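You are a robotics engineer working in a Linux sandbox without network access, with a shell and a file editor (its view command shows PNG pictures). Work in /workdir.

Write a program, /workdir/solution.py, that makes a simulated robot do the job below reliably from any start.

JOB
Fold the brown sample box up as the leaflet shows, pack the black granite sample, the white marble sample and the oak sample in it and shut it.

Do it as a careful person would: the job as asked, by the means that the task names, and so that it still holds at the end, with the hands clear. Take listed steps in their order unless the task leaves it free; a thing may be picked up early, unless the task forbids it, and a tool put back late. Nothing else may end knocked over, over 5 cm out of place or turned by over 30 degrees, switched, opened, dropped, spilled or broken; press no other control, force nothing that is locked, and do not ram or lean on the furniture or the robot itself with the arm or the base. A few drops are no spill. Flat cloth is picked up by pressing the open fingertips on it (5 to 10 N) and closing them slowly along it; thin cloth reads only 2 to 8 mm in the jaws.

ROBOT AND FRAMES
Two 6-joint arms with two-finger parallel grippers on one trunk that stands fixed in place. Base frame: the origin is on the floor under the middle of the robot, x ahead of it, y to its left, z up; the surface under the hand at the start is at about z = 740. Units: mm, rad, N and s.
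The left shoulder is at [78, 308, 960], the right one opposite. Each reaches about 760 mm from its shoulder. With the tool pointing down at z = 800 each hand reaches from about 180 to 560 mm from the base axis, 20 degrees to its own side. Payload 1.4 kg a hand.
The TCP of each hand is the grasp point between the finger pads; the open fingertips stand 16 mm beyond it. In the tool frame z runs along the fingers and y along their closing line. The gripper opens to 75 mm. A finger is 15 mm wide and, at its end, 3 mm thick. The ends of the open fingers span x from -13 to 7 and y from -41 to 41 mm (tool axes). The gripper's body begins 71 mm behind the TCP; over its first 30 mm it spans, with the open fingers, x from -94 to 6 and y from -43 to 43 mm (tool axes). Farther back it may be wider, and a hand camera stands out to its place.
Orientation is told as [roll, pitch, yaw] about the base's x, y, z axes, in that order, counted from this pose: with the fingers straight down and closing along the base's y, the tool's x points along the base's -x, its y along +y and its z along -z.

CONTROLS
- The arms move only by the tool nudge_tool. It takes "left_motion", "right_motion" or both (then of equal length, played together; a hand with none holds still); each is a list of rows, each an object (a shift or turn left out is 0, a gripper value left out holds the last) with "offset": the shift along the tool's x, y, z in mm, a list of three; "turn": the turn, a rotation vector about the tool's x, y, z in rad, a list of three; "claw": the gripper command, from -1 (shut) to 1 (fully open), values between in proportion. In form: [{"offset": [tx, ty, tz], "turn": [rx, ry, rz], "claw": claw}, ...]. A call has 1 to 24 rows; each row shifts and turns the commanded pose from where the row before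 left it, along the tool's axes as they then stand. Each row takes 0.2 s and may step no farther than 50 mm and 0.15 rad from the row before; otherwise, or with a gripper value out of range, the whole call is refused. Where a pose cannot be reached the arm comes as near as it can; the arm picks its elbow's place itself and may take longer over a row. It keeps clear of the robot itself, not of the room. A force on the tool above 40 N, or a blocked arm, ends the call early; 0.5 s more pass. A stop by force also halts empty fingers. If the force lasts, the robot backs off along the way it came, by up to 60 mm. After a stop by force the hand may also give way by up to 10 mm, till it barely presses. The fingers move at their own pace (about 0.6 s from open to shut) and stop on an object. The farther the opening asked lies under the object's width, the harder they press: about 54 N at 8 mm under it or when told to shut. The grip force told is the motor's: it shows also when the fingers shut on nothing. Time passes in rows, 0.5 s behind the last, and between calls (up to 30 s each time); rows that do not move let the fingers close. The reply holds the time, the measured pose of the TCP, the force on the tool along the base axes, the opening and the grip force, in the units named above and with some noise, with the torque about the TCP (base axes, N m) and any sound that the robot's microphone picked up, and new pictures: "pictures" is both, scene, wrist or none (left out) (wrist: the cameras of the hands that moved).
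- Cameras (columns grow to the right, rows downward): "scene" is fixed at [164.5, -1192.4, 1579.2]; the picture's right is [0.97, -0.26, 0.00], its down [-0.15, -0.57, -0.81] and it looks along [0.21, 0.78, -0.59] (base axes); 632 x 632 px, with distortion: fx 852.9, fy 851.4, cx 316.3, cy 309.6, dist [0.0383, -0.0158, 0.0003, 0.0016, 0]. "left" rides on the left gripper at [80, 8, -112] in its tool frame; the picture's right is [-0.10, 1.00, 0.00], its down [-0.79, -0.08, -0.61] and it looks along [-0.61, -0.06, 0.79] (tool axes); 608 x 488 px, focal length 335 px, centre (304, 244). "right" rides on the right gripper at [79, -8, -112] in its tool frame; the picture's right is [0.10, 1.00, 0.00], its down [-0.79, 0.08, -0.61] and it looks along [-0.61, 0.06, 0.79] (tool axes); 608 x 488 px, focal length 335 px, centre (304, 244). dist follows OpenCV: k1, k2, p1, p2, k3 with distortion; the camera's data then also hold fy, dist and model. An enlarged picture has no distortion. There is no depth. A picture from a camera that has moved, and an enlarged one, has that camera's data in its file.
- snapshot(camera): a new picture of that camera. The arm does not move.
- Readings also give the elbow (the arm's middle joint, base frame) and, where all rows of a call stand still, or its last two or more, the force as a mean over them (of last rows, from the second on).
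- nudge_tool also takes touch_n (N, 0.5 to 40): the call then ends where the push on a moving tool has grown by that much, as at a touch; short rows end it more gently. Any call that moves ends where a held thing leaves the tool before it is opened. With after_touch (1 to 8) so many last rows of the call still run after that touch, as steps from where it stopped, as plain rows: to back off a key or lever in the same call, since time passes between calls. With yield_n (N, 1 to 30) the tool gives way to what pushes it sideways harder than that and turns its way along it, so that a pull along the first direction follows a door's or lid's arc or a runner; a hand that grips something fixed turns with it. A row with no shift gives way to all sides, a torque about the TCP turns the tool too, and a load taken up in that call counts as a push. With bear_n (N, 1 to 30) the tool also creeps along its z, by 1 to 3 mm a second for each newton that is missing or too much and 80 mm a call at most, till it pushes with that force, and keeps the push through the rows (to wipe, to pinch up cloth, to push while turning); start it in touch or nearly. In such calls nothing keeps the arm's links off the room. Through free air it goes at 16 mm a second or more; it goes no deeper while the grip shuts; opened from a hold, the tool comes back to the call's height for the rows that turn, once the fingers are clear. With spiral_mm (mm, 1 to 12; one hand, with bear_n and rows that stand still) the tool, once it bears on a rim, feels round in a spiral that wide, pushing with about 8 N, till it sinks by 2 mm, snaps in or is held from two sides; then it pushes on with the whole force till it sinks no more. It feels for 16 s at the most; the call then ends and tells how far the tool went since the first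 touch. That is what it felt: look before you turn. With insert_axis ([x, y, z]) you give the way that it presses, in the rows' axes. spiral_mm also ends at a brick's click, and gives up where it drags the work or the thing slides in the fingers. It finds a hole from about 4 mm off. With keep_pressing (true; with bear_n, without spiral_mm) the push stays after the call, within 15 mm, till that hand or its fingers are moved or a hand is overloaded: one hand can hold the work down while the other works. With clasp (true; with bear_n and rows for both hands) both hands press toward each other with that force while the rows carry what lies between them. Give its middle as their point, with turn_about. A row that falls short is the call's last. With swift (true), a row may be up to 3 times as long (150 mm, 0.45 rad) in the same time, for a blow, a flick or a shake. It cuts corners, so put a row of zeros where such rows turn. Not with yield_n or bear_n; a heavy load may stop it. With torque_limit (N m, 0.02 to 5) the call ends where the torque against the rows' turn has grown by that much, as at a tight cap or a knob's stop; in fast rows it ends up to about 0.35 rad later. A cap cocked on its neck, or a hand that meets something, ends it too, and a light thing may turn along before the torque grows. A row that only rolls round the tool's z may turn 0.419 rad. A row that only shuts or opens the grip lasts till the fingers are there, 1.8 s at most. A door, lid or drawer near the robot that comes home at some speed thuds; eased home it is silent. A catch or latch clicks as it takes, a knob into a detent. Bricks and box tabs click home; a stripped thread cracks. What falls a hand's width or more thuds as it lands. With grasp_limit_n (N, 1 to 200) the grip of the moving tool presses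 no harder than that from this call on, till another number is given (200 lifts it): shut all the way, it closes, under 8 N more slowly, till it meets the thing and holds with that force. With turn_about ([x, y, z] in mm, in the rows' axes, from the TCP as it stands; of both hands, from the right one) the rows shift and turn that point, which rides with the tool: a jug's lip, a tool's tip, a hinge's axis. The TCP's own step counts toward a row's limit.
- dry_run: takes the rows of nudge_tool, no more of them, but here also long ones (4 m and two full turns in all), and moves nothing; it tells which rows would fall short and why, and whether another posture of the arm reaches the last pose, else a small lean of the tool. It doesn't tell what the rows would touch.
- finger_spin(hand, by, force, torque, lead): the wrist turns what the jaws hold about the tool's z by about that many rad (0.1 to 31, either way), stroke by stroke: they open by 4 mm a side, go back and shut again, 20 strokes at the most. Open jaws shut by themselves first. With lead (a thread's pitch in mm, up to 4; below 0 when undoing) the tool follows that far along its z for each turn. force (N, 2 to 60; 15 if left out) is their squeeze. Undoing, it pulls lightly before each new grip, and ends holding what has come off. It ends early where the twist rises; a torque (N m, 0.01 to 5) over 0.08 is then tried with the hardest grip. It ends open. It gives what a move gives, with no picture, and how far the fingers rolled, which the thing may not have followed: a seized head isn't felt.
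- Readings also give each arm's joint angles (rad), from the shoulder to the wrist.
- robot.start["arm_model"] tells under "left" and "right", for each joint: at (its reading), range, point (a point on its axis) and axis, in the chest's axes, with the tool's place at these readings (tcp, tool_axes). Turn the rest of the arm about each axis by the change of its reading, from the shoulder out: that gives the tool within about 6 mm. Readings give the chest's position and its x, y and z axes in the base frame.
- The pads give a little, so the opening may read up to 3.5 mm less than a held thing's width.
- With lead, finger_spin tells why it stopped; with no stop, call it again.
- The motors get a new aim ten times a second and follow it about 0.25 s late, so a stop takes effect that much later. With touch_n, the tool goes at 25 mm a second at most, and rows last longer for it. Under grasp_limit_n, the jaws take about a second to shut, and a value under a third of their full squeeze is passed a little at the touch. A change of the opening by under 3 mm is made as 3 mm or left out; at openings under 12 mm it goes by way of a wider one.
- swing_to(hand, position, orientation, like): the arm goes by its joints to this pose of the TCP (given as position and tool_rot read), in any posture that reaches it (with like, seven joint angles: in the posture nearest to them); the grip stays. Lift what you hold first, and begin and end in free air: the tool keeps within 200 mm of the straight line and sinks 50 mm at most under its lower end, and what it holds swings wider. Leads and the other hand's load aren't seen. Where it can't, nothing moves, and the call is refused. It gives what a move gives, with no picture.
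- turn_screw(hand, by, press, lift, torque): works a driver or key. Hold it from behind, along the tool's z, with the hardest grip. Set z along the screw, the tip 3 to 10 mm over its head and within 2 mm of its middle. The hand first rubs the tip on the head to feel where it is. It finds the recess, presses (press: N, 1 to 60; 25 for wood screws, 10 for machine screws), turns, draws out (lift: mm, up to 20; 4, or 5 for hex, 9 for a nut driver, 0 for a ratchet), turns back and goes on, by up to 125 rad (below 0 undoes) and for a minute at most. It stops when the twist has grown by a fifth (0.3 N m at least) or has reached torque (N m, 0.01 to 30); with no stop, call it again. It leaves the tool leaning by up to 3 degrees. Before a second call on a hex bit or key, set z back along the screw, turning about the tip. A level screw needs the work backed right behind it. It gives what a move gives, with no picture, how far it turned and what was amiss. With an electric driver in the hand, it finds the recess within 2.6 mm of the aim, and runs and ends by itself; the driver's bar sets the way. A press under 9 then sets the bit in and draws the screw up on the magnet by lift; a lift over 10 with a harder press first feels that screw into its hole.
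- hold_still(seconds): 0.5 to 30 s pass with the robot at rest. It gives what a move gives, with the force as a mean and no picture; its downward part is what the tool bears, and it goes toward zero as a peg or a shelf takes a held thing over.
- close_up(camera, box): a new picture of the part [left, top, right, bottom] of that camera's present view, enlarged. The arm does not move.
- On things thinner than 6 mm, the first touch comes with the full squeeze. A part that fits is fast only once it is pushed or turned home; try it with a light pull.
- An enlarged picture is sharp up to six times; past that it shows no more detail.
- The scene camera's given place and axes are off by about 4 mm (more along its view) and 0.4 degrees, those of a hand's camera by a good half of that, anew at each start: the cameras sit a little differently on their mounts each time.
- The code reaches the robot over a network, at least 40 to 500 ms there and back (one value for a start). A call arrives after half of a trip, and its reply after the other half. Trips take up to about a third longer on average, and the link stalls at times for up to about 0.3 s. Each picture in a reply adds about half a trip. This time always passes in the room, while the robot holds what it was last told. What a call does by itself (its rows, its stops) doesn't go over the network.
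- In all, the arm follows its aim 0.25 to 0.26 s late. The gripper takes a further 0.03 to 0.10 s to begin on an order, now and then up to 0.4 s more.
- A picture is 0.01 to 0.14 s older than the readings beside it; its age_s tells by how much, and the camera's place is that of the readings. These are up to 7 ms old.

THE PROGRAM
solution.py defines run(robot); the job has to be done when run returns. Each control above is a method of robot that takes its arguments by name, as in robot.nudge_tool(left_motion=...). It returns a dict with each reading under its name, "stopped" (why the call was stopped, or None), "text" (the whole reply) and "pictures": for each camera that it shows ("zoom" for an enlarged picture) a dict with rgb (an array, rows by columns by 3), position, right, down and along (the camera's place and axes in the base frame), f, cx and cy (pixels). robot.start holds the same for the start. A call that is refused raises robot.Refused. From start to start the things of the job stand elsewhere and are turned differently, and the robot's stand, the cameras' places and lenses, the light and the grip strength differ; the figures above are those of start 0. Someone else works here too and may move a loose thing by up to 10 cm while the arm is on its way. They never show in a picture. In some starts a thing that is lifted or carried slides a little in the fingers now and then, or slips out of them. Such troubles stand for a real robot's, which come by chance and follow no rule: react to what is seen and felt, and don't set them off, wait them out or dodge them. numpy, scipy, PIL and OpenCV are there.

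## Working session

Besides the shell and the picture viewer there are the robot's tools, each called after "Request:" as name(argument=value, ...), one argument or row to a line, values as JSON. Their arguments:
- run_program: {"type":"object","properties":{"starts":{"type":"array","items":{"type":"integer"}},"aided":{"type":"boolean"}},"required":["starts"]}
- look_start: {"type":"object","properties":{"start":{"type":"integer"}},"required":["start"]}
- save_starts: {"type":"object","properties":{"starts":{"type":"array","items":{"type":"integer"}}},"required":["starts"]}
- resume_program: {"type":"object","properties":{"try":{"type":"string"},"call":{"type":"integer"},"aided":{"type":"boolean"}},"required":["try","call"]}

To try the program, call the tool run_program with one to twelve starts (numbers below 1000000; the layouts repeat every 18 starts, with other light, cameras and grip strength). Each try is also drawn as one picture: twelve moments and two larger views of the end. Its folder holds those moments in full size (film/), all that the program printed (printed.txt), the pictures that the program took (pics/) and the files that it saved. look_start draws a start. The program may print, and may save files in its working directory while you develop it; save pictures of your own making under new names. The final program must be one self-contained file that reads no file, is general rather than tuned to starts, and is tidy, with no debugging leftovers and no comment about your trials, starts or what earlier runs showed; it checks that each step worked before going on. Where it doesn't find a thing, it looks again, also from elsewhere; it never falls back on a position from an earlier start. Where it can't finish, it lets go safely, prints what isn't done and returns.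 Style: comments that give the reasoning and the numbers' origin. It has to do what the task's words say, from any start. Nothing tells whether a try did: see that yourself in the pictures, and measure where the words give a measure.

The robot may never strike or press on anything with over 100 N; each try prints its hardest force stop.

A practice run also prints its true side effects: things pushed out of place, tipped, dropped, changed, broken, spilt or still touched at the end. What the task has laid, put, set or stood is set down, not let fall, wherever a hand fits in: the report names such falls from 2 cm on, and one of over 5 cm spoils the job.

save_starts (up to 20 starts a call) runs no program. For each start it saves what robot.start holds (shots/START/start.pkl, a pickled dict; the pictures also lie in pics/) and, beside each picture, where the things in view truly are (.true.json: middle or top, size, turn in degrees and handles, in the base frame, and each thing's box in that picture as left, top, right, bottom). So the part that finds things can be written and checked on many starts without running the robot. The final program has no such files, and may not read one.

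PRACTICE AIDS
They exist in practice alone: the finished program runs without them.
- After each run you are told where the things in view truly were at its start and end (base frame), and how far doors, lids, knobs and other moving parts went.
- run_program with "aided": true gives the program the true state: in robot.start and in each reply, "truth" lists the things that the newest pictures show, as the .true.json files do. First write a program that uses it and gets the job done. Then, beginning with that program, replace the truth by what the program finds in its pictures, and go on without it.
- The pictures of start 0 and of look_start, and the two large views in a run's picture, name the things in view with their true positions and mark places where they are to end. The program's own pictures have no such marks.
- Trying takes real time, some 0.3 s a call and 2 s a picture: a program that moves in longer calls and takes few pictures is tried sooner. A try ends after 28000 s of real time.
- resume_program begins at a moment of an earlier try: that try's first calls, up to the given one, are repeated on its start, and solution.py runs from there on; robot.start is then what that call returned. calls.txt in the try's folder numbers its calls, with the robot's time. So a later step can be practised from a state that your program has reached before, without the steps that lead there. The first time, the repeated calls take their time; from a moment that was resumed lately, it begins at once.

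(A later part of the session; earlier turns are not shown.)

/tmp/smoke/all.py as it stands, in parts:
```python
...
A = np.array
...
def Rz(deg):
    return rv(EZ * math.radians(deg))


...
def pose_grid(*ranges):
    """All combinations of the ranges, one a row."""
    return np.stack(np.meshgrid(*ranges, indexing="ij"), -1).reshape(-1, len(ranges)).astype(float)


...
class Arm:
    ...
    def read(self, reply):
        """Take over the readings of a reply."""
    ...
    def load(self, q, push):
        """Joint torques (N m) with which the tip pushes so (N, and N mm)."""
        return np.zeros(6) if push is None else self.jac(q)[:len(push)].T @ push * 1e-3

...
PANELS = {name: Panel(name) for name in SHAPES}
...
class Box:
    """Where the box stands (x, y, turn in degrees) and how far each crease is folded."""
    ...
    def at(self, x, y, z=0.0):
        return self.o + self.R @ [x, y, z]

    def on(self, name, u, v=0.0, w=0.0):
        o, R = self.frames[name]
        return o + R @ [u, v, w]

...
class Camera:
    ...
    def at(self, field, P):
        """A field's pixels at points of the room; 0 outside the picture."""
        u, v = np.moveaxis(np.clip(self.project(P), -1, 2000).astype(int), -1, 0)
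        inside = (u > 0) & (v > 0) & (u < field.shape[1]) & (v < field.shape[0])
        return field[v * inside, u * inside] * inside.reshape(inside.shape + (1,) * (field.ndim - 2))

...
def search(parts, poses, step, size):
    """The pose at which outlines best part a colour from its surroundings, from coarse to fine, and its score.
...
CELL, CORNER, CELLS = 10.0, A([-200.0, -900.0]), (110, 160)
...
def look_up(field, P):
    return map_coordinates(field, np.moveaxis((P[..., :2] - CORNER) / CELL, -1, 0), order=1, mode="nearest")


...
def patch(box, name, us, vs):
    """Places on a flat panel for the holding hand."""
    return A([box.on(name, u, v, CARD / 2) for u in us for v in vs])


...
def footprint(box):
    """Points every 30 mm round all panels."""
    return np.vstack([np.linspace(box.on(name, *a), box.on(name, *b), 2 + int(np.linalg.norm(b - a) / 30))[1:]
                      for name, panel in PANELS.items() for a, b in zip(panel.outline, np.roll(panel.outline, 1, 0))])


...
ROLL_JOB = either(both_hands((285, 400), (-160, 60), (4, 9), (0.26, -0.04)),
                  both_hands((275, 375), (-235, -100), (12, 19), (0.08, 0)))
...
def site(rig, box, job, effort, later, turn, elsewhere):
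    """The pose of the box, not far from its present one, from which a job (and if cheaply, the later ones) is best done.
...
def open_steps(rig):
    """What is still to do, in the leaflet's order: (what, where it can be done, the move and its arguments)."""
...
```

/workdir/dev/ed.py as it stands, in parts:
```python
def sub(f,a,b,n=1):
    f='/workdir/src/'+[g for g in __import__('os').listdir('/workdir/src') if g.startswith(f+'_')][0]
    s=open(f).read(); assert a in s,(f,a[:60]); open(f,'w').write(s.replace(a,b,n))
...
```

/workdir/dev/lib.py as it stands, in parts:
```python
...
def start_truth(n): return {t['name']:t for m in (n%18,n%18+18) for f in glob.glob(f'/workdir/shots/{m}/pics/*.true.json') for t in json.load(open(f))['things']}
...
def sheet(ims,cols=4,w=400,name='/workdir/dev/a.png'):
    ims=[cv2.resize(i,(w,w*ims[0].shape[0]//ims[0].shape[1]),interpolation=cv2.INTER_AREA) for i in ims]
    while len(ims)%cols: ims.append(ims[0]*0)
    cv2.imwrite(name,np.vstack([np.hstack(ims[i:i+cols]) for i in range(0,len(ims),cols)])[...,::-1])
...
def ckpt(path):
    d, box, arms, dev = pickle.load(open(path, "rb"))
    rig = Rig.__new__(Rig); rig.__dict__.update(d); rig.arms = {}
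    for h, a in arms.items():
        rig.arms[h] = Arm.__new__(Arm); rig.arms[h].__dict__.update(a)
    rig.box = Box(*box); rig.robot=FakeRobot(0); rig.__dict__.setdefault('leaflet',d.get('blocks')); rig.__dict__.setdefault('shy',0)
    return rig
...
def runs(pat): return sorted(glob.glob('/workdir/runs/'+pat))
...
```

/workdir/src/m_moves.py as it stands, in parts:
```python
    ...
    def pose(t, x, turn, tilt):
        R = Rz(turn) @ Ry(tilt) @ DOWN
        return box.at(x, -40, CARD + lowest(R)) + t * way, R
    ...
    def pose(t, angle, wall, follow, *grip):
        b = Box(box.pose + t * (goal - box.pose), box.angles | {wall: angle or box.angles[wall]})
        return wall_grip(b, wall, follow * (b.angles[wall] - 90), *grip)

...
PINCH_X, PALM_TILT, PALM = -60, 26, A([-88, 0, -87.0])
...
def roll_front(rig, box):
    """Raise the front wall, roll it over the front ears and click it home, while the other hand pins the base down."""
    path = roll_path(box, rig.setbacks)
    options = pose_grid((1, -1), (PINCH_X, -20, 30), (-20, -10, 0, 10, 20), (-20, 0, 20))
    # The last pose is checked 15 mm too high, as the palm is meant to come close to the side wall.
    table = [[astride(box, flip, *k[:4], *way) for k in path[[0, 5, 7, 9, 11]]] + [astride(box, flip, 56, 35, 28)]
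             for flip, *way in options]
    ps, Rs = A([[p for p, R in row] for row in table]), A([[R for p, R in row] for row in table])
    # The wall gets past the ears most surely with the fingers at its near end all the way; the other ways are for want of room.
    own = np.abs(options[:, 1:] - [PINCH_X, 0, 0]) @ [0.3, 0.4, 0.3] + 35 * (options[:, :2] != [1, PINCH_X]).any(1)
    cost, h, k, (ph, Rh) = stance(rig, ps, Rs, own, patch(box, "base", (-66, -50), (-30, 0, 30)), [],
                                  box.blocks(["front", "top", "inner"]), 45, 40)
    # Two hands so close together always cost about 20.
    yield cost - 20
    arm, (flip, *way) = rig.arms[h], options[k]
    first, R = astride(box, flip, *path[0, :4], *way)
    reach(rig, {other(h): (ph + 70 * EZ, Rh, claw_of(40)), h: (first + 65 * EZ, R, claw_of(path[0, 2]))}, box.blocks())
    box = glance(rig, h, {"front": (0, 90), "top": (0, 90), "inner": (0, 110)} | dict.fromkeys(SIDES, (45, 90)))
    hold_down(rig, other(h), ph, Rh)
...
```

```bash
cd /workdir && cat src/f_survey.py && cat dev/lib.py dev/board.py && grep -n "STEP\|FAILED\|no free" runs/086_start162*/log.txt
```

```text
# ---------------------------------------------------------------- the first look round
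# Only the hand cameras are used: things in the room can hide the table from the scene camera.
def rest_pose(rig, h):
    arm = rig.arms[h]
    return arm.ik(A([270, 380 * arm.side, 900.0]), Rz(20 * arm.side) @ DOWN)[0]


def park(rig, h, blocks):
    withdraw(rig, h)
    rig.travel(h, rest_pose(rig, h), blocks=blocks, rest=0)


def move_to(rig, h, q, claw, blocks, rest=1, stay=False):
    """Take an arm to a posture; the other arm makes room first if it is in the way, unless it is to stay."""
    withdraw(rig, h)
    if not stay and rig.gap(h, np.linspace(rig.arms[h].aim, q, 9)[2:], 75, fixed=False).min() < 15:
        if np.abs(rig.arms[other(h)].aim - rest_pose(rig, other(h))).max() > 0.1:
            park(rig, other(h), blocks)
    rig.travel(h, q, claw, blocks, rest)


def look_from(rig, h, postures, blocks=()):
    """A picture (in a list) from the first of these postures to which there is a way."""
    for q in postures:
        try:
            move_to(rig, h, q, 1.0, blocks, rest=2)
        except Failed:
            continue
        return [View(rig, h)]
    return []


def high_views(rig, h, aside):
    """Four pictures from shoulder height that cover the table in front of an arm and inward of it."""
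    arm, views = rig.arms[h], []
    for inward, pitch in ((0, 0), (45, 0), (40, 28), (0, 28)):
        turn = Rz(-arm.side * (inward + aside) - 8 * (h == "right"))
        q, room = arm.ik(arm.base + turn @ [255 + pitch, 0, 0] + np.arange(30, -60, -5)[:, None] * EZ, turn @ Ry(-pitch) @ DOWN)
        views += look_from(rig, h, [q[np.argmax(room > 0.05)]])
    return views


def close_views(rig, h, box, taken):
    """Pictures of the blank from postures that differ as much as they can from one another."""
    views = []
    # What stands behind the blank isn't mapped yet, so the arm keeps out of there up to the leaflet's height.
    beyond = [block([footprint(box)[:, 0].max() + 510, 0, TABLE], [500, 2000, 270])]
    for y in (60, -40, -200, 60, -120, 0):
        q = viewpoints(rig, h, box.at(0, y), (230, 340), beyond)
        if len(q):
            apart = np.linalg.norm((q[:, None] - A([view.q for view in taken + views])) * [1, 1, 1, 1, 1.5, 0.6], axis=2).min(1)
            views += look_from(rig, h, q[np.argsort(-apart)[len(q) // 10:][:3]], beyond)
    return views


def colour_cast(views):
    """The table's warmth and green in one camera: it makes the lower of two peaks as far apart as table and card."""
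    warmth, green = np.hstack([A([v.warmth, v.green])[:, (v.open > 0) & (v.light > 90)] for v in views])
    count = cv2.GaussianBlur(np.histogram(warmth, 200, (-0.5, 1.5))[0].astype(float), (1, 0), 0, sigmaY=3)[:, 0]
    apart = round(100 * CARD_OVER_TABLE)
    table = (count[:-apart] * count[apart:]).argmax() / 100 - 0.495
    return A([table, np.percentile(green[np.abs(warmth - table) < 0.15], 70)])


def fingertips(views):
    """Where the open fingers' tips are (tool axes) and where they show: the fingers are what never looks brown."""
    brown, view, found = np.max([v.brown for v in views], axis=0), views[0], []
    R = view.arm.true(view.q)[1]
    for side in (1, -1):
        tip = A([4.8, side * (view.width / 2 + 2), 0])
        u, v = view.project(view.tip + R @ tip).astype(int)
        window = brown[v - 25:v + 30, u - 40:u + 40]
        if np.median(window) > 40:
            finger = window < 0.55 * np.median(window)
            labels = cv2.connectedComponents(finger.astype(np.uint8))[1]
            rows, columns = np.nonzero(labels == np.bincount(labels[finger], minlength=1).argmax())
            if rows.min() > 0:
                found.append((tip, A([u - 39.5 + columns[rows < rows.min() + 3].mean(), v - 25 + rows.min()])))
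    return found


FLAT = np.full(3 + len(NAMES), 1e-3)  # a spread for refine() that holds the box as it is


def outline_parts(views, box, panels=ALL):
    """The box's outline against the table, in its own frame, for search()."""
    parts = []
    for view in views:
        e = Edges(view, box, panels)
        parts.append((view, view.card, (e.P[~e.backed] - box.o) @ box.R + TABLE * EZ, e.N[~e.backed] @ box.R))
    return parts


def locate_camera(view, box, rough):
    """Move a view's camera to where the flat blank puts it. Gives how many edge points fit (0 if too few) and the information matrix."""
    if rough:
        poses = box.pose + pose_grid(range(-48, 49, 12), range(-48, 49, 12), range(-9, 10, 3))
        seen = Box(search(outline_parts([view], box), poses, 12, 200)[0])
        turn = math.radians(box.pose[2] - seen.pose[2]) * EZ
        view.move(box.o + rv(turn) @ (view.tip - seen.o) - view.tip, turn)
        refine([view], box, FLAT, [np.r_[15, 15, 15, 0.05, 0.05, 0.05]], (20, 14, 10))
    H = refine([view], box, FLAT, [np.r_[8, 8, 8, 0.03, 0.03, 0.03]], (7, 5, 3, 2.5, 2.5))[1]
    e = Edges(view, box)
    hits = e.support(1.5)[e.seen & ~e.backed] > 0
    return hits.sum() * (hits.sum() > (70 if rough else 40) and hits.mean() > 0.8), H[-6:, -6:]


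def find_blank(views):
    """The blank's pose. From afar it looks much the same end for end, so both ways round are fitted closely."""
    parts = outline_parts(views, Box([400, 0, 0]))
    first = search(parts, pose_grid(range(150, 701, 30), range(-500, 501, 30), range(-180, 180, 10)), 28, 200)[0]
    # The blank's middle lies 67.5 mm behind that of its base.
    reverse = np.r_[Box(first).at(0, -135)[:2], first[2] - 180 * np.sign(first[2] + 1e-3)]
    second = search(parts, reverse + pose_grid(range(-60, 61, 15), range(-60, 61, 15), range(-10, 11, 5)), 14, 200)[0]
    fits = []
    for pose in (first, second):
        fits.append(sum(locate_camera(view, Box(pose), True)[0] for view in views))
        for view in views:
            view.place()
    return Box((first, second)[np.argmax(fits)]) if max(fits) else None


# How far each part of Arm.cal may be off: together they make the stated few mm and 2 to 6 degrees at the fingers.
CAL_SIGMA = np.r_[np.radians([0.7, 1, 1, 2.2, 2, 2]), 2.3, 2.3, 2.3, np.radians([0.25] * 3),
                  0.5, 0.7, 0.7, 2.7, 2.7, 2.7, np.radians([0.45] * 3)]


def calibrate(rig, views, box, rough):
    """Fit both arms' joint offsets, sag and camera mounts, and the blank's pose, to where the blank puts the cameras.

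    The fingertips in the pictures tie each camera to its hand. Gives the blank and the views that agree with the fit.
    """
    tips = {h: fingertips([v for v in views if v.arm.name == h]) for h in HANDS}
    shots = []
    for view in views:
        fitting, H = locate_camera(view, box, rough)
        if fitting:
            scatter = np.linalg.inv(H + 1e-6 * np.eye(6)) + np.diag([0.6] * 3 + [0.002] * 3) ** 2
            shots.append((view, np.linalg.cholesky(np.linalg.inv(scatter)).T))

    def misfit(x):
        cal, turn = dict(zip(HANDS, x[:-3].reshape(2, -1))), Rz(x[-1])
        out = []
        for view, weight in shots:
            arm = view.arm
            p, R = arm.camera(*arm.true(view.q, cal[arm.name]), cal[arm.name])
            p, R = (p - box.o - [*x[-3:-1], 0]) @ turn + box.o, turn.T @ R @ view.R.T
            out.append(weight @ np.r_[p + R @ (view.tip - view.p) - view.tip, logr(R)])
        for h in HANDS:
            p, R = rig.arms[h].camera(np.zeros(3), np.eye(3), cal[h])
            for tip, pixel in tips[h]:
                d = (tip - p) @ R
                out.append((views[0].centre + views[0].f * d[:2] / d[2] - pixel) / 1.2)
        return np.concatenate(out + [x[:-3] / np.tile(CAL_SIGMA, 2), x[-3:] / 50])
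    fit = least_squares(misfit, np.r_[rig.arms["left"].cal, rig.arms["right"].cal, 0, 0, 0],
                        loss="soft_l1", f_scale=2.0, x_scale=np.r_[CAL_SIGMA, CAL_SIGMA, 1, 1, 1], ftol=1e-4)
    rig.arms["left"].cal, rig.arms["right"].cal = fit.x[:-3].reshape(2, -1)
    for view in views:
        view.place()
    fitting = [view for (view, weight), misses in zip(shots, fit.fun[:6 * len(shots)].reshape(-1, 6)) if np.abs(misses).max() < 5]
    return Box(box.pose + fit.x[-3:]), fitting
import glob,os,sys
os.makedirs('/tmp/smoke',exist_ok=True); os.chdir('/tmp/smoke')
_src=''.join(open(f).read() for f in sorted(glob.glob('/workdir/src/[a-%s]_*.py'%globals().get('UPTO','w'))))
open('/tmp/smoke/all.py','w').write(_src)
exec(compile(_src,'/tmp/smoke/all.py','exec'))
import json,time,pickle
np.set_printoptions(precision=1, suppress=True, linewidth=200)
ABBR = {n: "".join(w[0] for w in n.split()) if " " in n else n for n in PANELS}
def brief(d, lim=1.5): return " ".join("%s%.0f" % (ABBR[k], v) for k, v in d.items() if abs(v) > lim)
class FakeRobot:
    class Refused(Exception): pass
    def __init__(s,n): s.start=pickle.load(open(f'/workdir/shots/{n%36}/start.pkl','rb'))
def make_views(rig,raw):
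    out=[]
    for d in raw:
        v=View.__new__(View); v.__dict__.update(d); v.rgb=cv2.imdecode(d['png'],1); v.arm,v.mate=rig.arms[d['h']],rig.arms[other(d['h'])]; v.place(); out.append(v)
    return out
def start_truth(n): return {t['name']:t for m in (n%18,n%18+18) for f in glob.glob(f'/workdir/shots/{m}/pics/*.true.json') for t in json.load(open(f))['things']}
def overlay(v,box):
    im=v.rgb.copy(); im[v.open==0]=im[v.open==0]//2+A([0,0,60],np.uint8)
    e=Edges(v,box); s=e.support()
    for uv,k,ok,b in zip(e.uv,s,e.seen,e.backed):
        if (ok or k<0) and np.abs(uv).max()<2000: cv2.circle(im,((uv-.5)*8).astype(int),12,((0,0,255) if b else (0,255,0)) if k>0 else (255,0,0),-1,cv2.LINE_AA,3)
    return im
def sheet(ims,cols=4,w=400,name='/workdir/dev/a.png'):
    ims=[cv2.resize(i,(w,w*ims[0].shape[0]//ims[0].shape[1]),interpolation=cv2.INTER_AREA) for i in ims]
    while len(ims)%cols: ims.append(ims[0]*0)
    cv2.imwrite(name,np.vstack([np.hstack(ims[i:i+cols]) for i in range(0,len(ims),cols)])[...,::-1])
def surveys():
    for f in sorted(glob.glob('/workdir/runs/06[57]*/views.pkl')):
        n=int(f.split('start')[1].split('/')[0]); raw,pose=pickle.load(open(f,'rb')); cal,p=pickle.load(open(f.replace('views','cal'),'rb'))
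        rig=Rig(FakeRobot(n))
        for h in HANDS: rig.arms[h].cal,rig.arms[h].cast=cal[h]
        yield n,rig,make_views(rig,raw),Box(p)
def ckpt(path):
    d, box, arms, dev = pickle.load(open(path, "rb"))
    rig = Rig.__new__(Rig); rig.__dict__.update(d); rig.arms = {}
    for h, a in arms.items():
        rig.arms[h] = Arm.__new__(Arm); rig.arms[h].__dict__.update(a)
    rig.box = Box(*box); rig.robot=FakeRobot(0); rig.__dict__.setdefault('leaflet',d.get('blocks')); rig.__dict__.setdefault('shy',0)
    return rig
def kept(path):
    d=pickle.load(open(path,'rb')); c=sorted(glob.glob(os.path.dirname(path)+'/c*.pkl'))
    rig=ckpt(c[0]) if c else Rig(FakeRobot(int(path.split('start')[1].split('/')[0])))
    for h in HANDS: rig.arms[h].cal,rig.arms[h].cast=d['cal'][h]
    return rig,make_views(rig,d['views']),d
def runs(pat): return sorted(glob.glob('/workdir/runs/'+pat))
def scatter(x,y,c,xl,yl,cl,title='',size=450):
    im=np.full((size,size,3),255,np.uint8); f=lambda a,l:(a-l[0])/(l[1]-l[0])
    for l,ax in ((xl,0),(yl,1)):
        st=10**math.floor(math.log10((l[1]-l[0])/2.5)); st*=1 if (l[1]-l[0])/st<12 else 2
        for t in np.arange(math.ceil(l[0]/st)*st,l[1],st):
            p=int(f(t,l)*size)
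            if ax==0: cv2.line(im,(p,0),(p,size),(220,220,220)); cv2.putText(im,'%g'%t,(p,size-3),0,0.35,(0,0,0))
            else: cv2.line(im,(0,size-p),(size,size-p),(220,220,220)); cv2.putText(im,'%g'%t,(0,size-p),0,0.35,(0,0,0))
    col=cv2.applyColorMap((np.clip(f(A(c,float),cl),0,1)*255).astype(np.uint8)[:,None],cv2.COLORMAP_JET)[:,0,::-1]
    for a,b,k in zip(x,y,col): cv2.circle(im,(int(np.clip(f(a,xl),-1,2)*size),size-int(np.clip(f(b,yl),-1,2)*size)),2,k.tolist(),-1)
    cv2.putText(im,title,(40,15),0,0.5,(0,0,0)); return im
import glob,pickle,sys,numpy as np,re
for run in sorted(glob.glob('/workdir/runs/'+sys.argv[1])):
    last={}
    steps=[(int(re.search(r'call (\d+)',l)[1]),l[5:].split(' call')[0]) for l in open(run+'/log.txt') if l.startswith('STEP')]
    for f in sorted(glob.glob(run+'/v0*.pkl')):
        d=pickle.load(open(f,'rb'))
        for nm in ('sample board','box leaflet'):
            t=d['things'].get(nm)
            if not t: continue
            p=np.array([*t['centre'][:2],t['yaw']]); n=int(f.split('/v')[-1][:4])
            if nm in last and np.abs(p-last[nm]).max()>1.5: print(run[-3:],nm,n,[s for s in steps if s[0]<n][-1:],last[nm],p,d['pose'] if d['pose'] is None else d['pose'].round())
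            last[nm]=p
37:STEP far side call 73 t134 
51:STEP far side call 88 t177 
64:STEP far side call 103 t205 
78:STEP far side call 118 t244 
93:STEP near side call 134 t282 
106:STEP near side call 148 t314 
118:STEP near side call 161 t337 
134:STEP far back ear call 178 t378 
148:STEP far back ear call 190 t401 
165:STEP far back ear call 211 t439 
180:STEP near back ear call 229 t468 
196:STEP far front ear call 248 t503 
212:STEP near front ear call 267 t541 
229:STEP upright near side call 287 t572 
241:STEP top call 301 t599 
255:STEP upright far side call 316 t634 
266:STEP front wall call 328 t657 
287:STEP front wall call 340 t680 
315:  FAILED Failed("the jaws don't shut on the double wall") ['do_step', 'roll_front', 'click_home']
328:STEP upright near side call 383 t785 
340:STEP front wall call 396 t822 setbacks 1
366:  FAILED Failed("the jaws don't shut on the double wall") ['do_step', 'roll_front', 'click_home']
379:STEP front wall call 437 t908 setbacks 2
404:  FAILED Failed("the jaws don't shut on the double wall") ['do_step', 'roll_front', 'click_home']
416:STEP front wall call 476 t995 setbacks 3
443:STEP front wall call 488 t1026 setbacks 3
469:STEP front wall call 502 t1060 setbacks 3
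521:STEP flap call 558 t1182 
534:STEP inspection call 572 t1214 
538:STEP back wall call 578 t1221 
559:STEP back wall call 591 t1251 
584:STEP far wing call 620 t1315 
601:STEP far wing call 640 t1358 
625:STEP far wing call 666 t1412 
645:STEP near wing call 687 t1467 
660:STEP near wing call 699 t1494 
677:  FAILED Failed('no free way for the right arm') ['do_step', 'twist', 'reach', 'move_to', 'travel']
680:STEP near wing call 719 t1511 setbacks 1
698:  FAILED Failed('no free way for the right arm') ['do_step', 'twist', 'reach', 'move_to', 'travel']
701:STEP near wing call 740 t1526 setbacks 2
719:STEP near wing call 755 t1565 setbacks 2
743:STEP near wing call 781 t1622 
762:STEP flap in call 801 t1672 
778:STEP flap in call 816 t1707 
792:STEP flap in call 828 t1732 
811:STEP black sample call 848 t1771 
826:STEP white sample call 863 t1796 
841:STEP oak sample call 878 t1823 
857:STEP lid call 895 t1852 
```

```bash
cd /workdir && sed -n 241,345p runs/086_start162*/log.txt | cut -c1-220; python3 dev/board.py '086_*'; python3 dev/board.py '085_*'; python3 dev/board.py '08[12]_*' | head
```

```text
STEP top call 301 t599 
    choose right 11 [ 15.  -5.   1. -44.]
     303 t604  r(-57,69,133.5) e(-42,-82,60) w74.5 g0 F-2 
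     304 t608  r(-18,151,73.5) e(-3,-0,-0) w74.5 g0 F1 
    glance r [ 0.9 -1.7  0.1] 0.98
     306 t611  r(-19,150,9.1) e(-4,-0,0) w74.5 g0 F3 
     307 t613  r(-14,152,2.9) e(1,1,5) w74.5 g0 F4 
     308 t621  r(-14,152,2.3) e(0,0,1) w63.5 g9 F24 
     309 t624  r(-13,149,12.5) e(1,-1,1) w61.8 g10 F20 top12 inner12
     310 t626  r(-16,142,20.2) e(-2,1,-4) w47.0 g4 F18 top35 ffe84 box(-2,-4,1)^0
     311 t629  r(-12,168,12.0) e(2,10,10) w74.5 g0 F8 top12 inner-0 ffe79 box(-2,-4,1)^0
     312 t631  r(-11,159,72.0) e(3,1,-3) w74.5 g0 F-3  box(-2,-4,1)^0
     315 t634  r(-85,124,112.9) e(-4,1,-3) w74.5 g0 F0  box(-2,-4,1)^0
  look 316 rr [0.98, 0.99] [ 381.7 -182.1  -14.5] top14 | err [ 2.9  1.1 -0.6] ffe10 ns-3 cpu0.4
STEP upright far side call 316 t634 
    choose right 3 ('far side', 0.5, -30, 0, 1)
     318 t639  r(107,-32,73.6) e(0,-2,-1) w39.7 g0 F1 
    glance r [-1.1  0.3 -0.3] 0.91
     320 t642  r(96,-32,20.4) e(-1,-2,-0) w39.7 g0 F2 
     321 t646  r(96,-32,17.7) e(-2,-2,-3) w2.4 g21 F3 fs81
     322 t650  r(86,-31,17.7) e(-6,-2,-4) w2.4 g21 F1 fs91 box(-7,-2,1)^0
     323 t652  r(88,-32,18.0) e(-4,-2,-3) w40.5 g0 F-1 fs83 box(-7,-2,1)^0
     324 t654  r(94,-29,73.9) e(2,1,-1) w40.5 g0 F-3  box(-7,-2,1)^0
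     327 t657  r(33,-18,178.3) e(-1,2,2) w75.1 g0 F-3  box(-8,-2,1)^0
  look 328 rr [0.9, 0.97] [ 377.7 -181.3  -14. ] fs81 | err [ 3.9  0.8 -0.1] ffe10 ns-3 cpu0.8
STEP front wall call 328 t657 
    stance left 1221
    stance left 73
    stance left 80
    stance left 141
    stance left 72
    stance left 156
    stance left 132
    stance left 874
    stance left 70
  site [ 377.7 -181.3  -14. ] [ 377.7 -191.3   13.5] [115, 33] [0, 12, 497]
    choose right 8 ('far side', 1, -30, 0, 1)
     330 t663  r(101,-32,74.6) e(-3,-2,-1) w40.0 g0 F-0  box(-4,-2,0)^0
    glance r [-3.   0.2 -0.2] 0.92
     332 t665  r(91,-33,21.4) e(-3,-3,0) w40.0 g0 F2 
     333 t670  r(92,-32,18.3) e(-3,-1,-3) w2.7 g14 F2 fs81
     334 t674  r(94,5,20.5) e(-6,-2,-1) w2.7 g15 F0 fs91 box(-3,-10,27)^1
     335 t676  r(95,6,20.5) e(-4,-1,-1) w39.7 g0 F1 fs83 box(-3,-10,27)^0
     336 t677  r(100,8,74.4) e(0,2,-1) w39.7 g0 F-3  box(-3,-10,27)^0
     339 t680  r(41,9,168.5) e(-3,3,1) w74.5 g0 F-3  box(-7,3,-0)^0
  look 340 rr [0.92, 0.97] [ 374.7 -190.    12.8] fs81 | err [ 5.   0.1 -0.2] ffe10 ns-3 cpu0.8
STEP front wall call 340 t680 
    stance left 77
    stance left 77
    stance left 98
    stance left 76
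    stance left 86
    stance left 77
    stance left 213
  site [ 374.7 -190.    12.8] [ 374.7 -190.    12.8] [35, 35] [0, 14, 504]
     342 t688  r(12,-48,114.2) e(12,18,41) w39.7 g0 F3  box(-5,1,0)^0
     343 t691  r(-2,-65,73.3) e(-2,1,0) w39.7 g0 F2  box(-5,1,0)^0
     345 t696  l(128,390,110.6) e(68,202,41) w0.0 g41 F2  box(-5,1,0)^0
     346 t700  l(61,188,68.2) e(1,0,-2) w0.0 g42 F3  box(-5,1,0)^0
    glance l [-3.5  1.5  0.2] 0.99
     348 t702  r(1,-67,9.4) e(-2,1,-1) w39.7 g0 F2 
     349 t704  r(4,-68,2.7) e(1,0,4) w39.7 g0 F4 
     350 t706  r(4,-68,3.1) e(1,0,2) w39.4 g0 F18 
     351 t708  l(65,187,14.2) e(5,-5,7) w0.0 g41 F7 
     352 t713  l(47,93,60.7) e(-13,18,37) w55.6 g0 F2 top11
     353 t717  l(54,89,7.4) e(-6,14,-17) w28.6 g0 F2 
     354 t719  l(60,76,6.1) e(-0,6,-1) w28.6 g0 F4 ns82 nfe94
     355 t721  l(59,71,22.4) e(-1,1,1) w31.6 g0 F-3 ffe81 ns80 nfe92
     356 t722  l(60,67,19.1) e(0,-3,8) w31.6 g0 F6 ffe85 ns86 nfe95
     357 t724  l(61,70,17.9) e(1,0,0) w27.8 g0 F11 ffe87 ns92 nfe91
     358 t726  l(61,71,16.6) e(1,1,-0) w27.8 g1 F25 
     359 t729  l(62,67,17.7) e(2,-3,1) w36.7 g0 F24 
     360 t731  l(60,76,16.9) e(0,6,-5) w36.7 g0 F-3 ns90 nfe81
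     361 t733  l(60,79,20.2) e(-0,1,-2) w2.4 g26 F1 fs82 ffe90 ns84 nfe86
  FAILED Failed("the jaws don't shut on the double wall") ['do_step', 'roll_front', 'click_home']
     362 t734  l(60,79,19.9) e(-0,0,-0) w2.2 g54 F4 
     363 t736  l(60,79,19.7) e(-0,0,-0) w24.0 g0 F2 ffe88 nfe76
     364 t738  l(60,81,114.3) e(-0,2,-6) w24.0 g0 F-3 ns81
     365 t740  r(4,-67,2.6) e(-1,0,-0) w39.7 g0 F-3 
     366 t742  r(5,-67,3.6) e(-0,0,1) w61.6 g0 F-3 
     367 t744  r(7,-67,120.4) e(3,0,0) w61.6 g0 F-3 
     369 t747  r(-141,-161,163.9) e(1,2,4) w61.6 g0 F0 
     373 t752  l(60,169,146.1) e(-1,1,-2) w75.1 g0 F0 
     376 t759  r(-14,18,86.2) e(-1,1,-0) w74.5 g0 F3 
     379 t770  r(-26,72,156.3) e(-0,2,2) w74.5 g0 F-3 
     382 t785  r(-80,73,138.9) e(-1,2,1) w74.5 g0 F1 
  look 383 lrlrrr [0.95, 0.99, 0.84, 0.74, 0.98, 0.91] [ 371.6 -189.    13.3] front0 top19 inner0 fs80 ns78 | err [1.8 0.1 0.2] top7 ns-3 nfe19 cpu32.8
STEP upright near side call 383 t785 
    choose right 0 ('near side', 1, -30, 0, 1)
     385 t801  r(-105,52,98.4) e(2,22,24) w39.7 g0 F1 
     386 t804  r(-109,31,75.3) e(-2,1,0) w39.7 g0 F-0 
    glance r [-0.2  0.2  0.2] 0.91
     388 t807  r(-103,31,19.5) e(-8,1,-2) w39.7 g0 F3 
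     389 t811  r(-98,31,20.3) e(-2,1,-1) w2.4 g22 F3 ns78 box(-4,1,1)^0
     390 t816  r(-89,31,21.9) e(2,1,0) w2.4 g22 F0 ns92
     391 t817  r(-91,31,22.1) e(-1,1,1) w40.5 g0 F1 ns81
     392 t819  r(-88,31,75.6) e(2,1,1) w40.5 g0 F-3 
     395 t822  l(43,151,167.9) e(0,0,-1) w75.1 g0 F1 
  look 396 rl [0.98, 0.85] [ 374.5 -187.2   13.7] ns78 | err [ 1.7  1.9 -0.3] top7 ns-3 nfe19 cpu0.5
STEP front wall call 396 t822 setbacks 1
    stance left 70
    stance left 73
    stance left 88
    stance left 74
    stance left 87
162 sample board 383 [(340, 'front wall')] [484. 100. -72.] [487.  97. -70.] [ 370. -189.   13.]
162 sample board 437 [(396, 'front wall')] [487.  97. -70.] [491.  97. -69.] [ 374. -190.   13.]
162 sample board 476 [(437, 'front wall')] [491.  97. -69.] [494.  97. -68.] [ 375. -193.   12.]
162 sample board 920 [(895, 'lid')] [493.  97. -68.] [494.  99. -68.] [357. -78.  -3.]
168 sample board 325 [(322, 'top')] [415. 123. 139.] [404. 129. 134.] [ 364. -213.  -12.]
190 sample board 363 [(357, 'front wall')] [371. 142. 118.] [370. 144. 117.] [ 359. -185.   12.]
144 sample board 385 [(342, 'front wall')] [483. 102. -73.] [485. 100. -72.] [ 371. -194.   12.]
144 sample board 728 [(692, 'lid')] [485. 100. -72.] [486. 103. -73.] [364. -65.  -3.]Traceback (most recent call last):
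  File "/workdir/dev/board.py", line 4, in <module>
    steps=[(int(re.search(r'call (\d+)',l)[1]),l[5:].split(' call')[0]) for l in open(run+'/log.txt') if l.startswith('STEP')]
                                                                                 ~~~~^^^^^^^^^^^^^^^^
FileNotFoundError: [Errno 2] No such file or directory: '/workdir/runs/081_start126/log.txt'
```

```bash
cd /workdir && cat > dev/rl.py <<'E'
exec(open('/workdir/dev/lib.py').read())
import re
def log(*a): pass
ims=[]
for run in [r for pat in sys.argv[1:] for r in runs(pat)]:
    n=[int(re.search(r'call (\d+)',l)[1]) for l in open(run+'/log.txt') if l.startswith('STEP front wall')][0]
    rig=ckpt(run+'/c%04d.pkl'%n); rig.setbacks=0
    steps=open_steps(rig); later=list(dict.fromkeys(s[1] for s in steps if s[1]!=anywhere))[1:4]
    box=rig.box; c=next(roll_front(rig,box)); w=ROLL_JOB(rig,box.pose[None])[0]
    goal=site(rig,box,ROLL_JOB,lambda b:next(roll_front(rig,b)),later,True,False) if w>10 or c>45 else box.pose
    b=Box(goal,box.angles)
    _st=stance
    def stance(*a,**k):
        global K; K=_st(*a,**k); return K
    c2=next(roll_front(rig,b)); stance=_st
    opt=pose_grid((1, -1), (PINCH_X, -20, 30), (-20, -10, 0, 10, 20), (-20, 0, 20))[K[2]]
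    print(run[-3:],int(run[-3:])%18,box.pose,'->',goal,'w%.0f c%.0f'%(ROLL_JOB(rig,goal[None])[0],c2),K[1],opt,'clear',look_up(rig.clear,A([b.at(x,188) for x in (-60,-20,20,60)])),flush=True)
    im=np.full((*CELLS,3),255,np.uint8); im[rig.firm<0]=(150,150,150); im[rig.clear<0]=(255,180,180)
    im=cv2.resize(im,None,fx=10,fy=10,interpolation=cv2.INTER_NEAREST)
    px=lambda p:tuple(int(v) for v in ((A(p[:2])-CORNER)+5)[::-1])
    for p in footprint(b): cv2.circle(im,px(p),2,(0,0,255),-1)
    for name,t in start_truth(int(run[-3:])).items():
        if 'sample' in name and 'box' not in name:
            P=pose_grid((-.5,.5),(-.5,.5),[0])[[0,1,3,2]]*t['size']@Rz(t['yaw']).T+t['centre']
            cv2.polylines(im,[A([px(p) for p in P])],True,(0,120,0),1)
    cv2.circle(im,px(b.at(opt[1]*opt[0],188)),4,(255,0,0),-1)
    ims.append(np.ascontiguousarray(im[300:900,350:1250][::-1,::-1]))
sheet(ims,3,520)
E
python3 -c "
exec(open('dev/lib.py').read()); print(start_truth(0)['sample board']); print(Box([0,0,0]).on('inner',PANELS['inner'].length))"; OMP_NUM_THREADS=1 timeout 500 python3 dev/rl.py '086_start16[2489]' '086_start17[02]' 086_start190 '086_start18[78]'
```

```text
162 0 [ 377.7 -181.3  -14. ] -> [ 377.7 -191.3   13.5] w33 c53 left [ -1. -60.  20. -20.] clear [110.5  73.2  38.   19.5]
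164 2 [ 363.6 -112.9   -8.5] -> [323.6 -72.9   1.5] w0 c15 left [  1. -60.  10.  20.] clear [72.9 60.7 59.4 64. ]
168 6 [ 365.7 -213.2  -11.8] -> [ 375.7 -213.2   15.7] w30 c56 left [ -1. -20.  20.   0.] clear [77.8 52.7 22.9 11. ]
169 7 [ 337.3 -222.3  -13.8] -> [ 277.3 -222.3   11.2] w30 c32 left [ -1. -60.   0.   0.] clear [137.5 109.8  82.1  49.1]
170 8 [ 358.1 -175.9  -16. ] -> [ 278.1 -215.9    6.5] w30 c40 left [ -1. -60.   0. -20.] clear [77.6 66.4 61.9 57.4]
172 10 [ 385.2 -148.4  -12.7] -> [ 325.2 -208.4    9.8] w30 c51 left [ -1. -60.  20. -20.] clear [85.4 71.5 65.3 70.3]
190 10 [ 378.1 -157.6   -9.1] -> [ 288.1 -157.6   -1.6] w5 c97 left [ 1. 30.  0. 20.] clear [33.5 14.1 15.3 29.7]
187 7 [ 344.5 -218.8  -16.1] -> [ 314.5 -228.8   13.9] w30 c33 left [ -1. -60.   0.   0.] clear [130.9  97.6  60.9  26.4]
188 8 [ 344.8 -178.2  -12.9] -> [ 284.8 -238.2    9.6] w34 c43 left [ -1. -60.  10.   0.] clear [104.9  91.1  84.5  77.8]Traceback (most recent call last):
  File "<string>", line 2, in <module>
    exec(open('dev/lib.py').read()); print(start_truth(0)['sample board']); print(Box([0,0,0]).on('inner',PANELS['inner'].length))
                                           ~~~~~~~~~~~~~~^^^^^^^^^^^^^^^^
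KeyError: 'sample board'
```

View /workdir/dev/a.png

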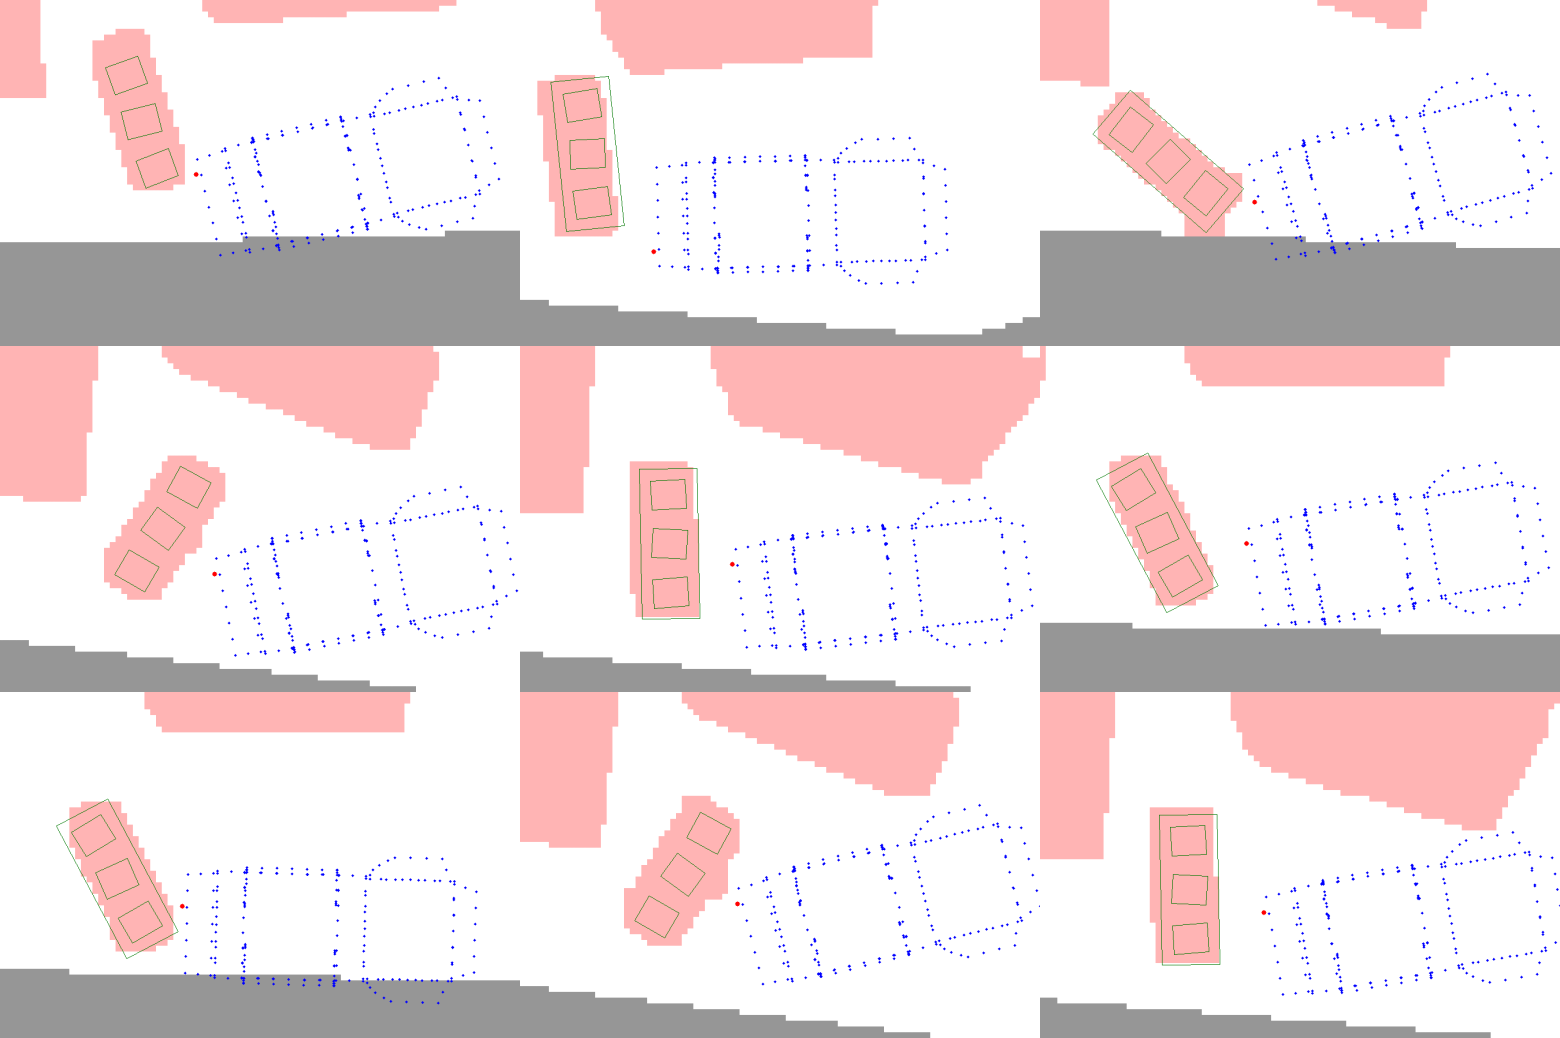

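```bash
cd /workdir && python3 -c "
exec(open('dev/lib.py').read()); print(Box([0,0,0]).on('inner',PANELS['inner'].length))
for f in sorted(glob.glob('/workdir/runs/086_start162*/v0*.pkl'))[:40]:
    d=pickle.load(open(f,'rb'))
    if 'sample board' in d['things']: print(d['things']['sample board']); break
"; cat dev/rolls.py
```

```text
[  0.  181.3 741.5]
{'name': 'sample board', 'centre': [484.0, 100.0, 746.0], 'size': [100.0, 260.0, 12.0], 'yaw': -72.0, 'tilt': 0, 'foot_top_z': [740.0, 752.0]}
import sys,re,glob
sys.path.insert(0,'/workdir/dev'); from lg import blocks
# rolls.py glob maxcall [first]
for f in sorted(glob.glob('/workdir/runs/%s/log.txt'%sys.argv[1])):
    ang={'ffe':0,'nfe':0}
    for b in blocks(f):
        roll=b[0].startswith('STEP front wall') and any('stance' in l for l in b) and not any('choose' in l for l in b); seq=[]; k=-99
        a0=dict(ang)
        for l in b:
            if 'glance' in l: k=0
            if 'FAILED' in l: seq.append(l.split("'")[1][-12:]); k+=1000
            if l.startswith('     '):
                k+=1; new=re.findall(r' ([a-z]{2,})(-?\d+)(?= |$)',l)
                for n,v in new: ang[n]=int(v)
                x=re.search(r'\((.*?)\) e\((.*?)\) w([\d.]+) g(-?\d+) F(-?\d+)',l)
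                if x and 6<=k<=int(sys.argv[2]): seq.append('(%s w%.0f g%s F%s)%s'%(','.join('%.0f'%float(v) for v in x[1].split(',')),float(x[3]),x[4],x[5],'/'.join(str(ang.get(n,0)) for n in ('front','top','inner')))+('e%d,%d'%(ang['ffe'],ang['nfe']))*(max(ang['ffe'],ang['nfe'])>92)+'CLICK'*('click' in l))
        if roll:
            print(f.split('start')[1].split('/')[0],b[0].split()[4],' '.join('%s%d'%(n,a0.get(n,0)) for n in ('top','inner','fs','ns','ffe','nfe')),*seq,'n%d'%(k%1000),'CLICK'*('click' in ''.join(b)))
            if len(sys.argv)>3: break
```

```bash
cd /workdir && python3 - <<'E'
exec(open('dev/ed.py').read())
sub('m','''    cost, h, k, (ph, Rh) = stance(rig, ps, Rs, own, patch(box, "base", (-66, -50)''','''    # The leaning fingers come down 8 mm farther out, and need another 25 mm to pass a sample on its board.
    own += 2 * np.maximum(0, 33 - look_up(rig.clear, ps[:, 0]))
    cost, h, k, (ph, Rh) = stance(rig, ps, Rs, own, patch(box, "base", (-66, -50)''')
E
(OMP_NUM_THREADS=1 timeout 550 python3 dev/rl.py '085_start14[4-9]' '085_start15[0124]' > /tmp/r2.txt 2>&1 &); OMP_NUM_THREADS=1 timeout 550 python3 dev/rl.py '086_start16[2489]' '086_start17[02]' 086_start190 '086_start18[78]'; cat /tmp/r2.txt
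```

```text
162 0 [ 377.7 -181.3  -14. ] -> [ 377.7 -191.3   13.5] w33 c65 left [ -1. -20.  20. -20.] clear [110.5  73.2  38.   19.5]
164 2 [ 363.6 -112.9   -8.5] -> [323.6 -72.9   1.5] w0 c15 left [  1. -60.  10.  20.] clear [72.9 60.7 59.4 64. ]
168 6 [ 365.7 -213.2  -11.8] -> [ 365.7 -233.2   13.2] w33 c64 left [ -1. -60.  20. -20.] clear [93.8 66.6 42.1 31.5]
169 7 [ 337.3 -222.3  -13.8] -> [ 277.3 -222.3   11.2] w30 c32 left [ -1. -60.   0.   0.] clear [137.5 109.8  82.1  49.1]
170 8 [ 358.1 -175.9  -16. ] -> [ 278.1 -215.9    6.5] w30 c40 left [ -1. -60.   0. -20.] clear [77.6 66.4 61.9 57.4]
172 10 [ 385.2 -148.4  -12.7] -> [ 325.2 -208.4    9.8] w30 c51 left [ -1. -60.  20. -20.] clear [85.4 71.5 65.3 70.3]
190 10 [ 378.1 -157.6   -9.1] -> [ 328.1 -177.6    3.4] w31 c92 left [ -1. -60.  20. -20.] clear [41.  36.1 37.3 53.8]
187 7 [ 344.5 -218.8  -16.1] -> [ 284.5 -208.8   13.9] w29 c37 left [ -1. -60.   0.   0.] clear [130.9 101.9  72.6  39.4]
188 8 [ 344.8 -178.2  -12.9] -> [ 284.8 -238.2    9.6] w34 c43 left [ -1. -60.  10.   0.] clear [104.9  91.1  84.5  77.8]
144 0 [ 378.1 -172.7  -10.9] -> [ 378.1 -192.7   14.1] w31 c60 left [ -1. -20.  20. -20.] clear [113.2  75.8  40.4  20.7]
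145 1 [ 366.5 -134.5  -11.8] -> [326.5 -64.5   0.7] w0 c10 left [  1. -60.  20.   0.] clear [200.9 160.9 120.9  80.9]
146 2 [ 346.7 -103.5   -8.6] -> [336.7 -73.5   3.9] w0 c16 left [  1. -60.  10.  20.] clear [73.4 62.3 60.3 66.9]
147 3 [358.5 -98.8 -12.6] -> [328.5 -78.8   2.4] w0 c9 left [  1. -60.  20.   0.] clear [161.4 138.6 129.  123.4]
149 5 [ 351.4 -149.    -8.7] -> [ 321.4 -139.     3.8] w4 c24 left [  1. -60.  20.  20.] clear [120.8  80.5  40.1  12.7]
150 6 [ 354.8 -201.   -10.5] -> [ 364.8 -231.    12. ] w35 c61 left [ -1. -20.  20.   0.] clear [89.2 62.4 38.9 29.6]
151 7 [ 351.5 -219.1  -13.8] -> [ 301.5 -229.1   13.7] w30 c34 left [ -1. -60.   0.   0.] clear [137.9 111.2  76.8  42.3]
152 8 [ 357.7 -189.2  -16.8] -> [ 287.7 -209.2    5.7] w33 c54 left [ -1. -60.   0. -20.] clear [67.2 59.1 55.1 51.1]
154 10 [ 379.4 -164.3  -11.6] -> [ 349.4 -184.3   13.4] w27 c97 left [ -1. -20.  20. -20.] clear [64.9 51.1 42.8 52.3]
```

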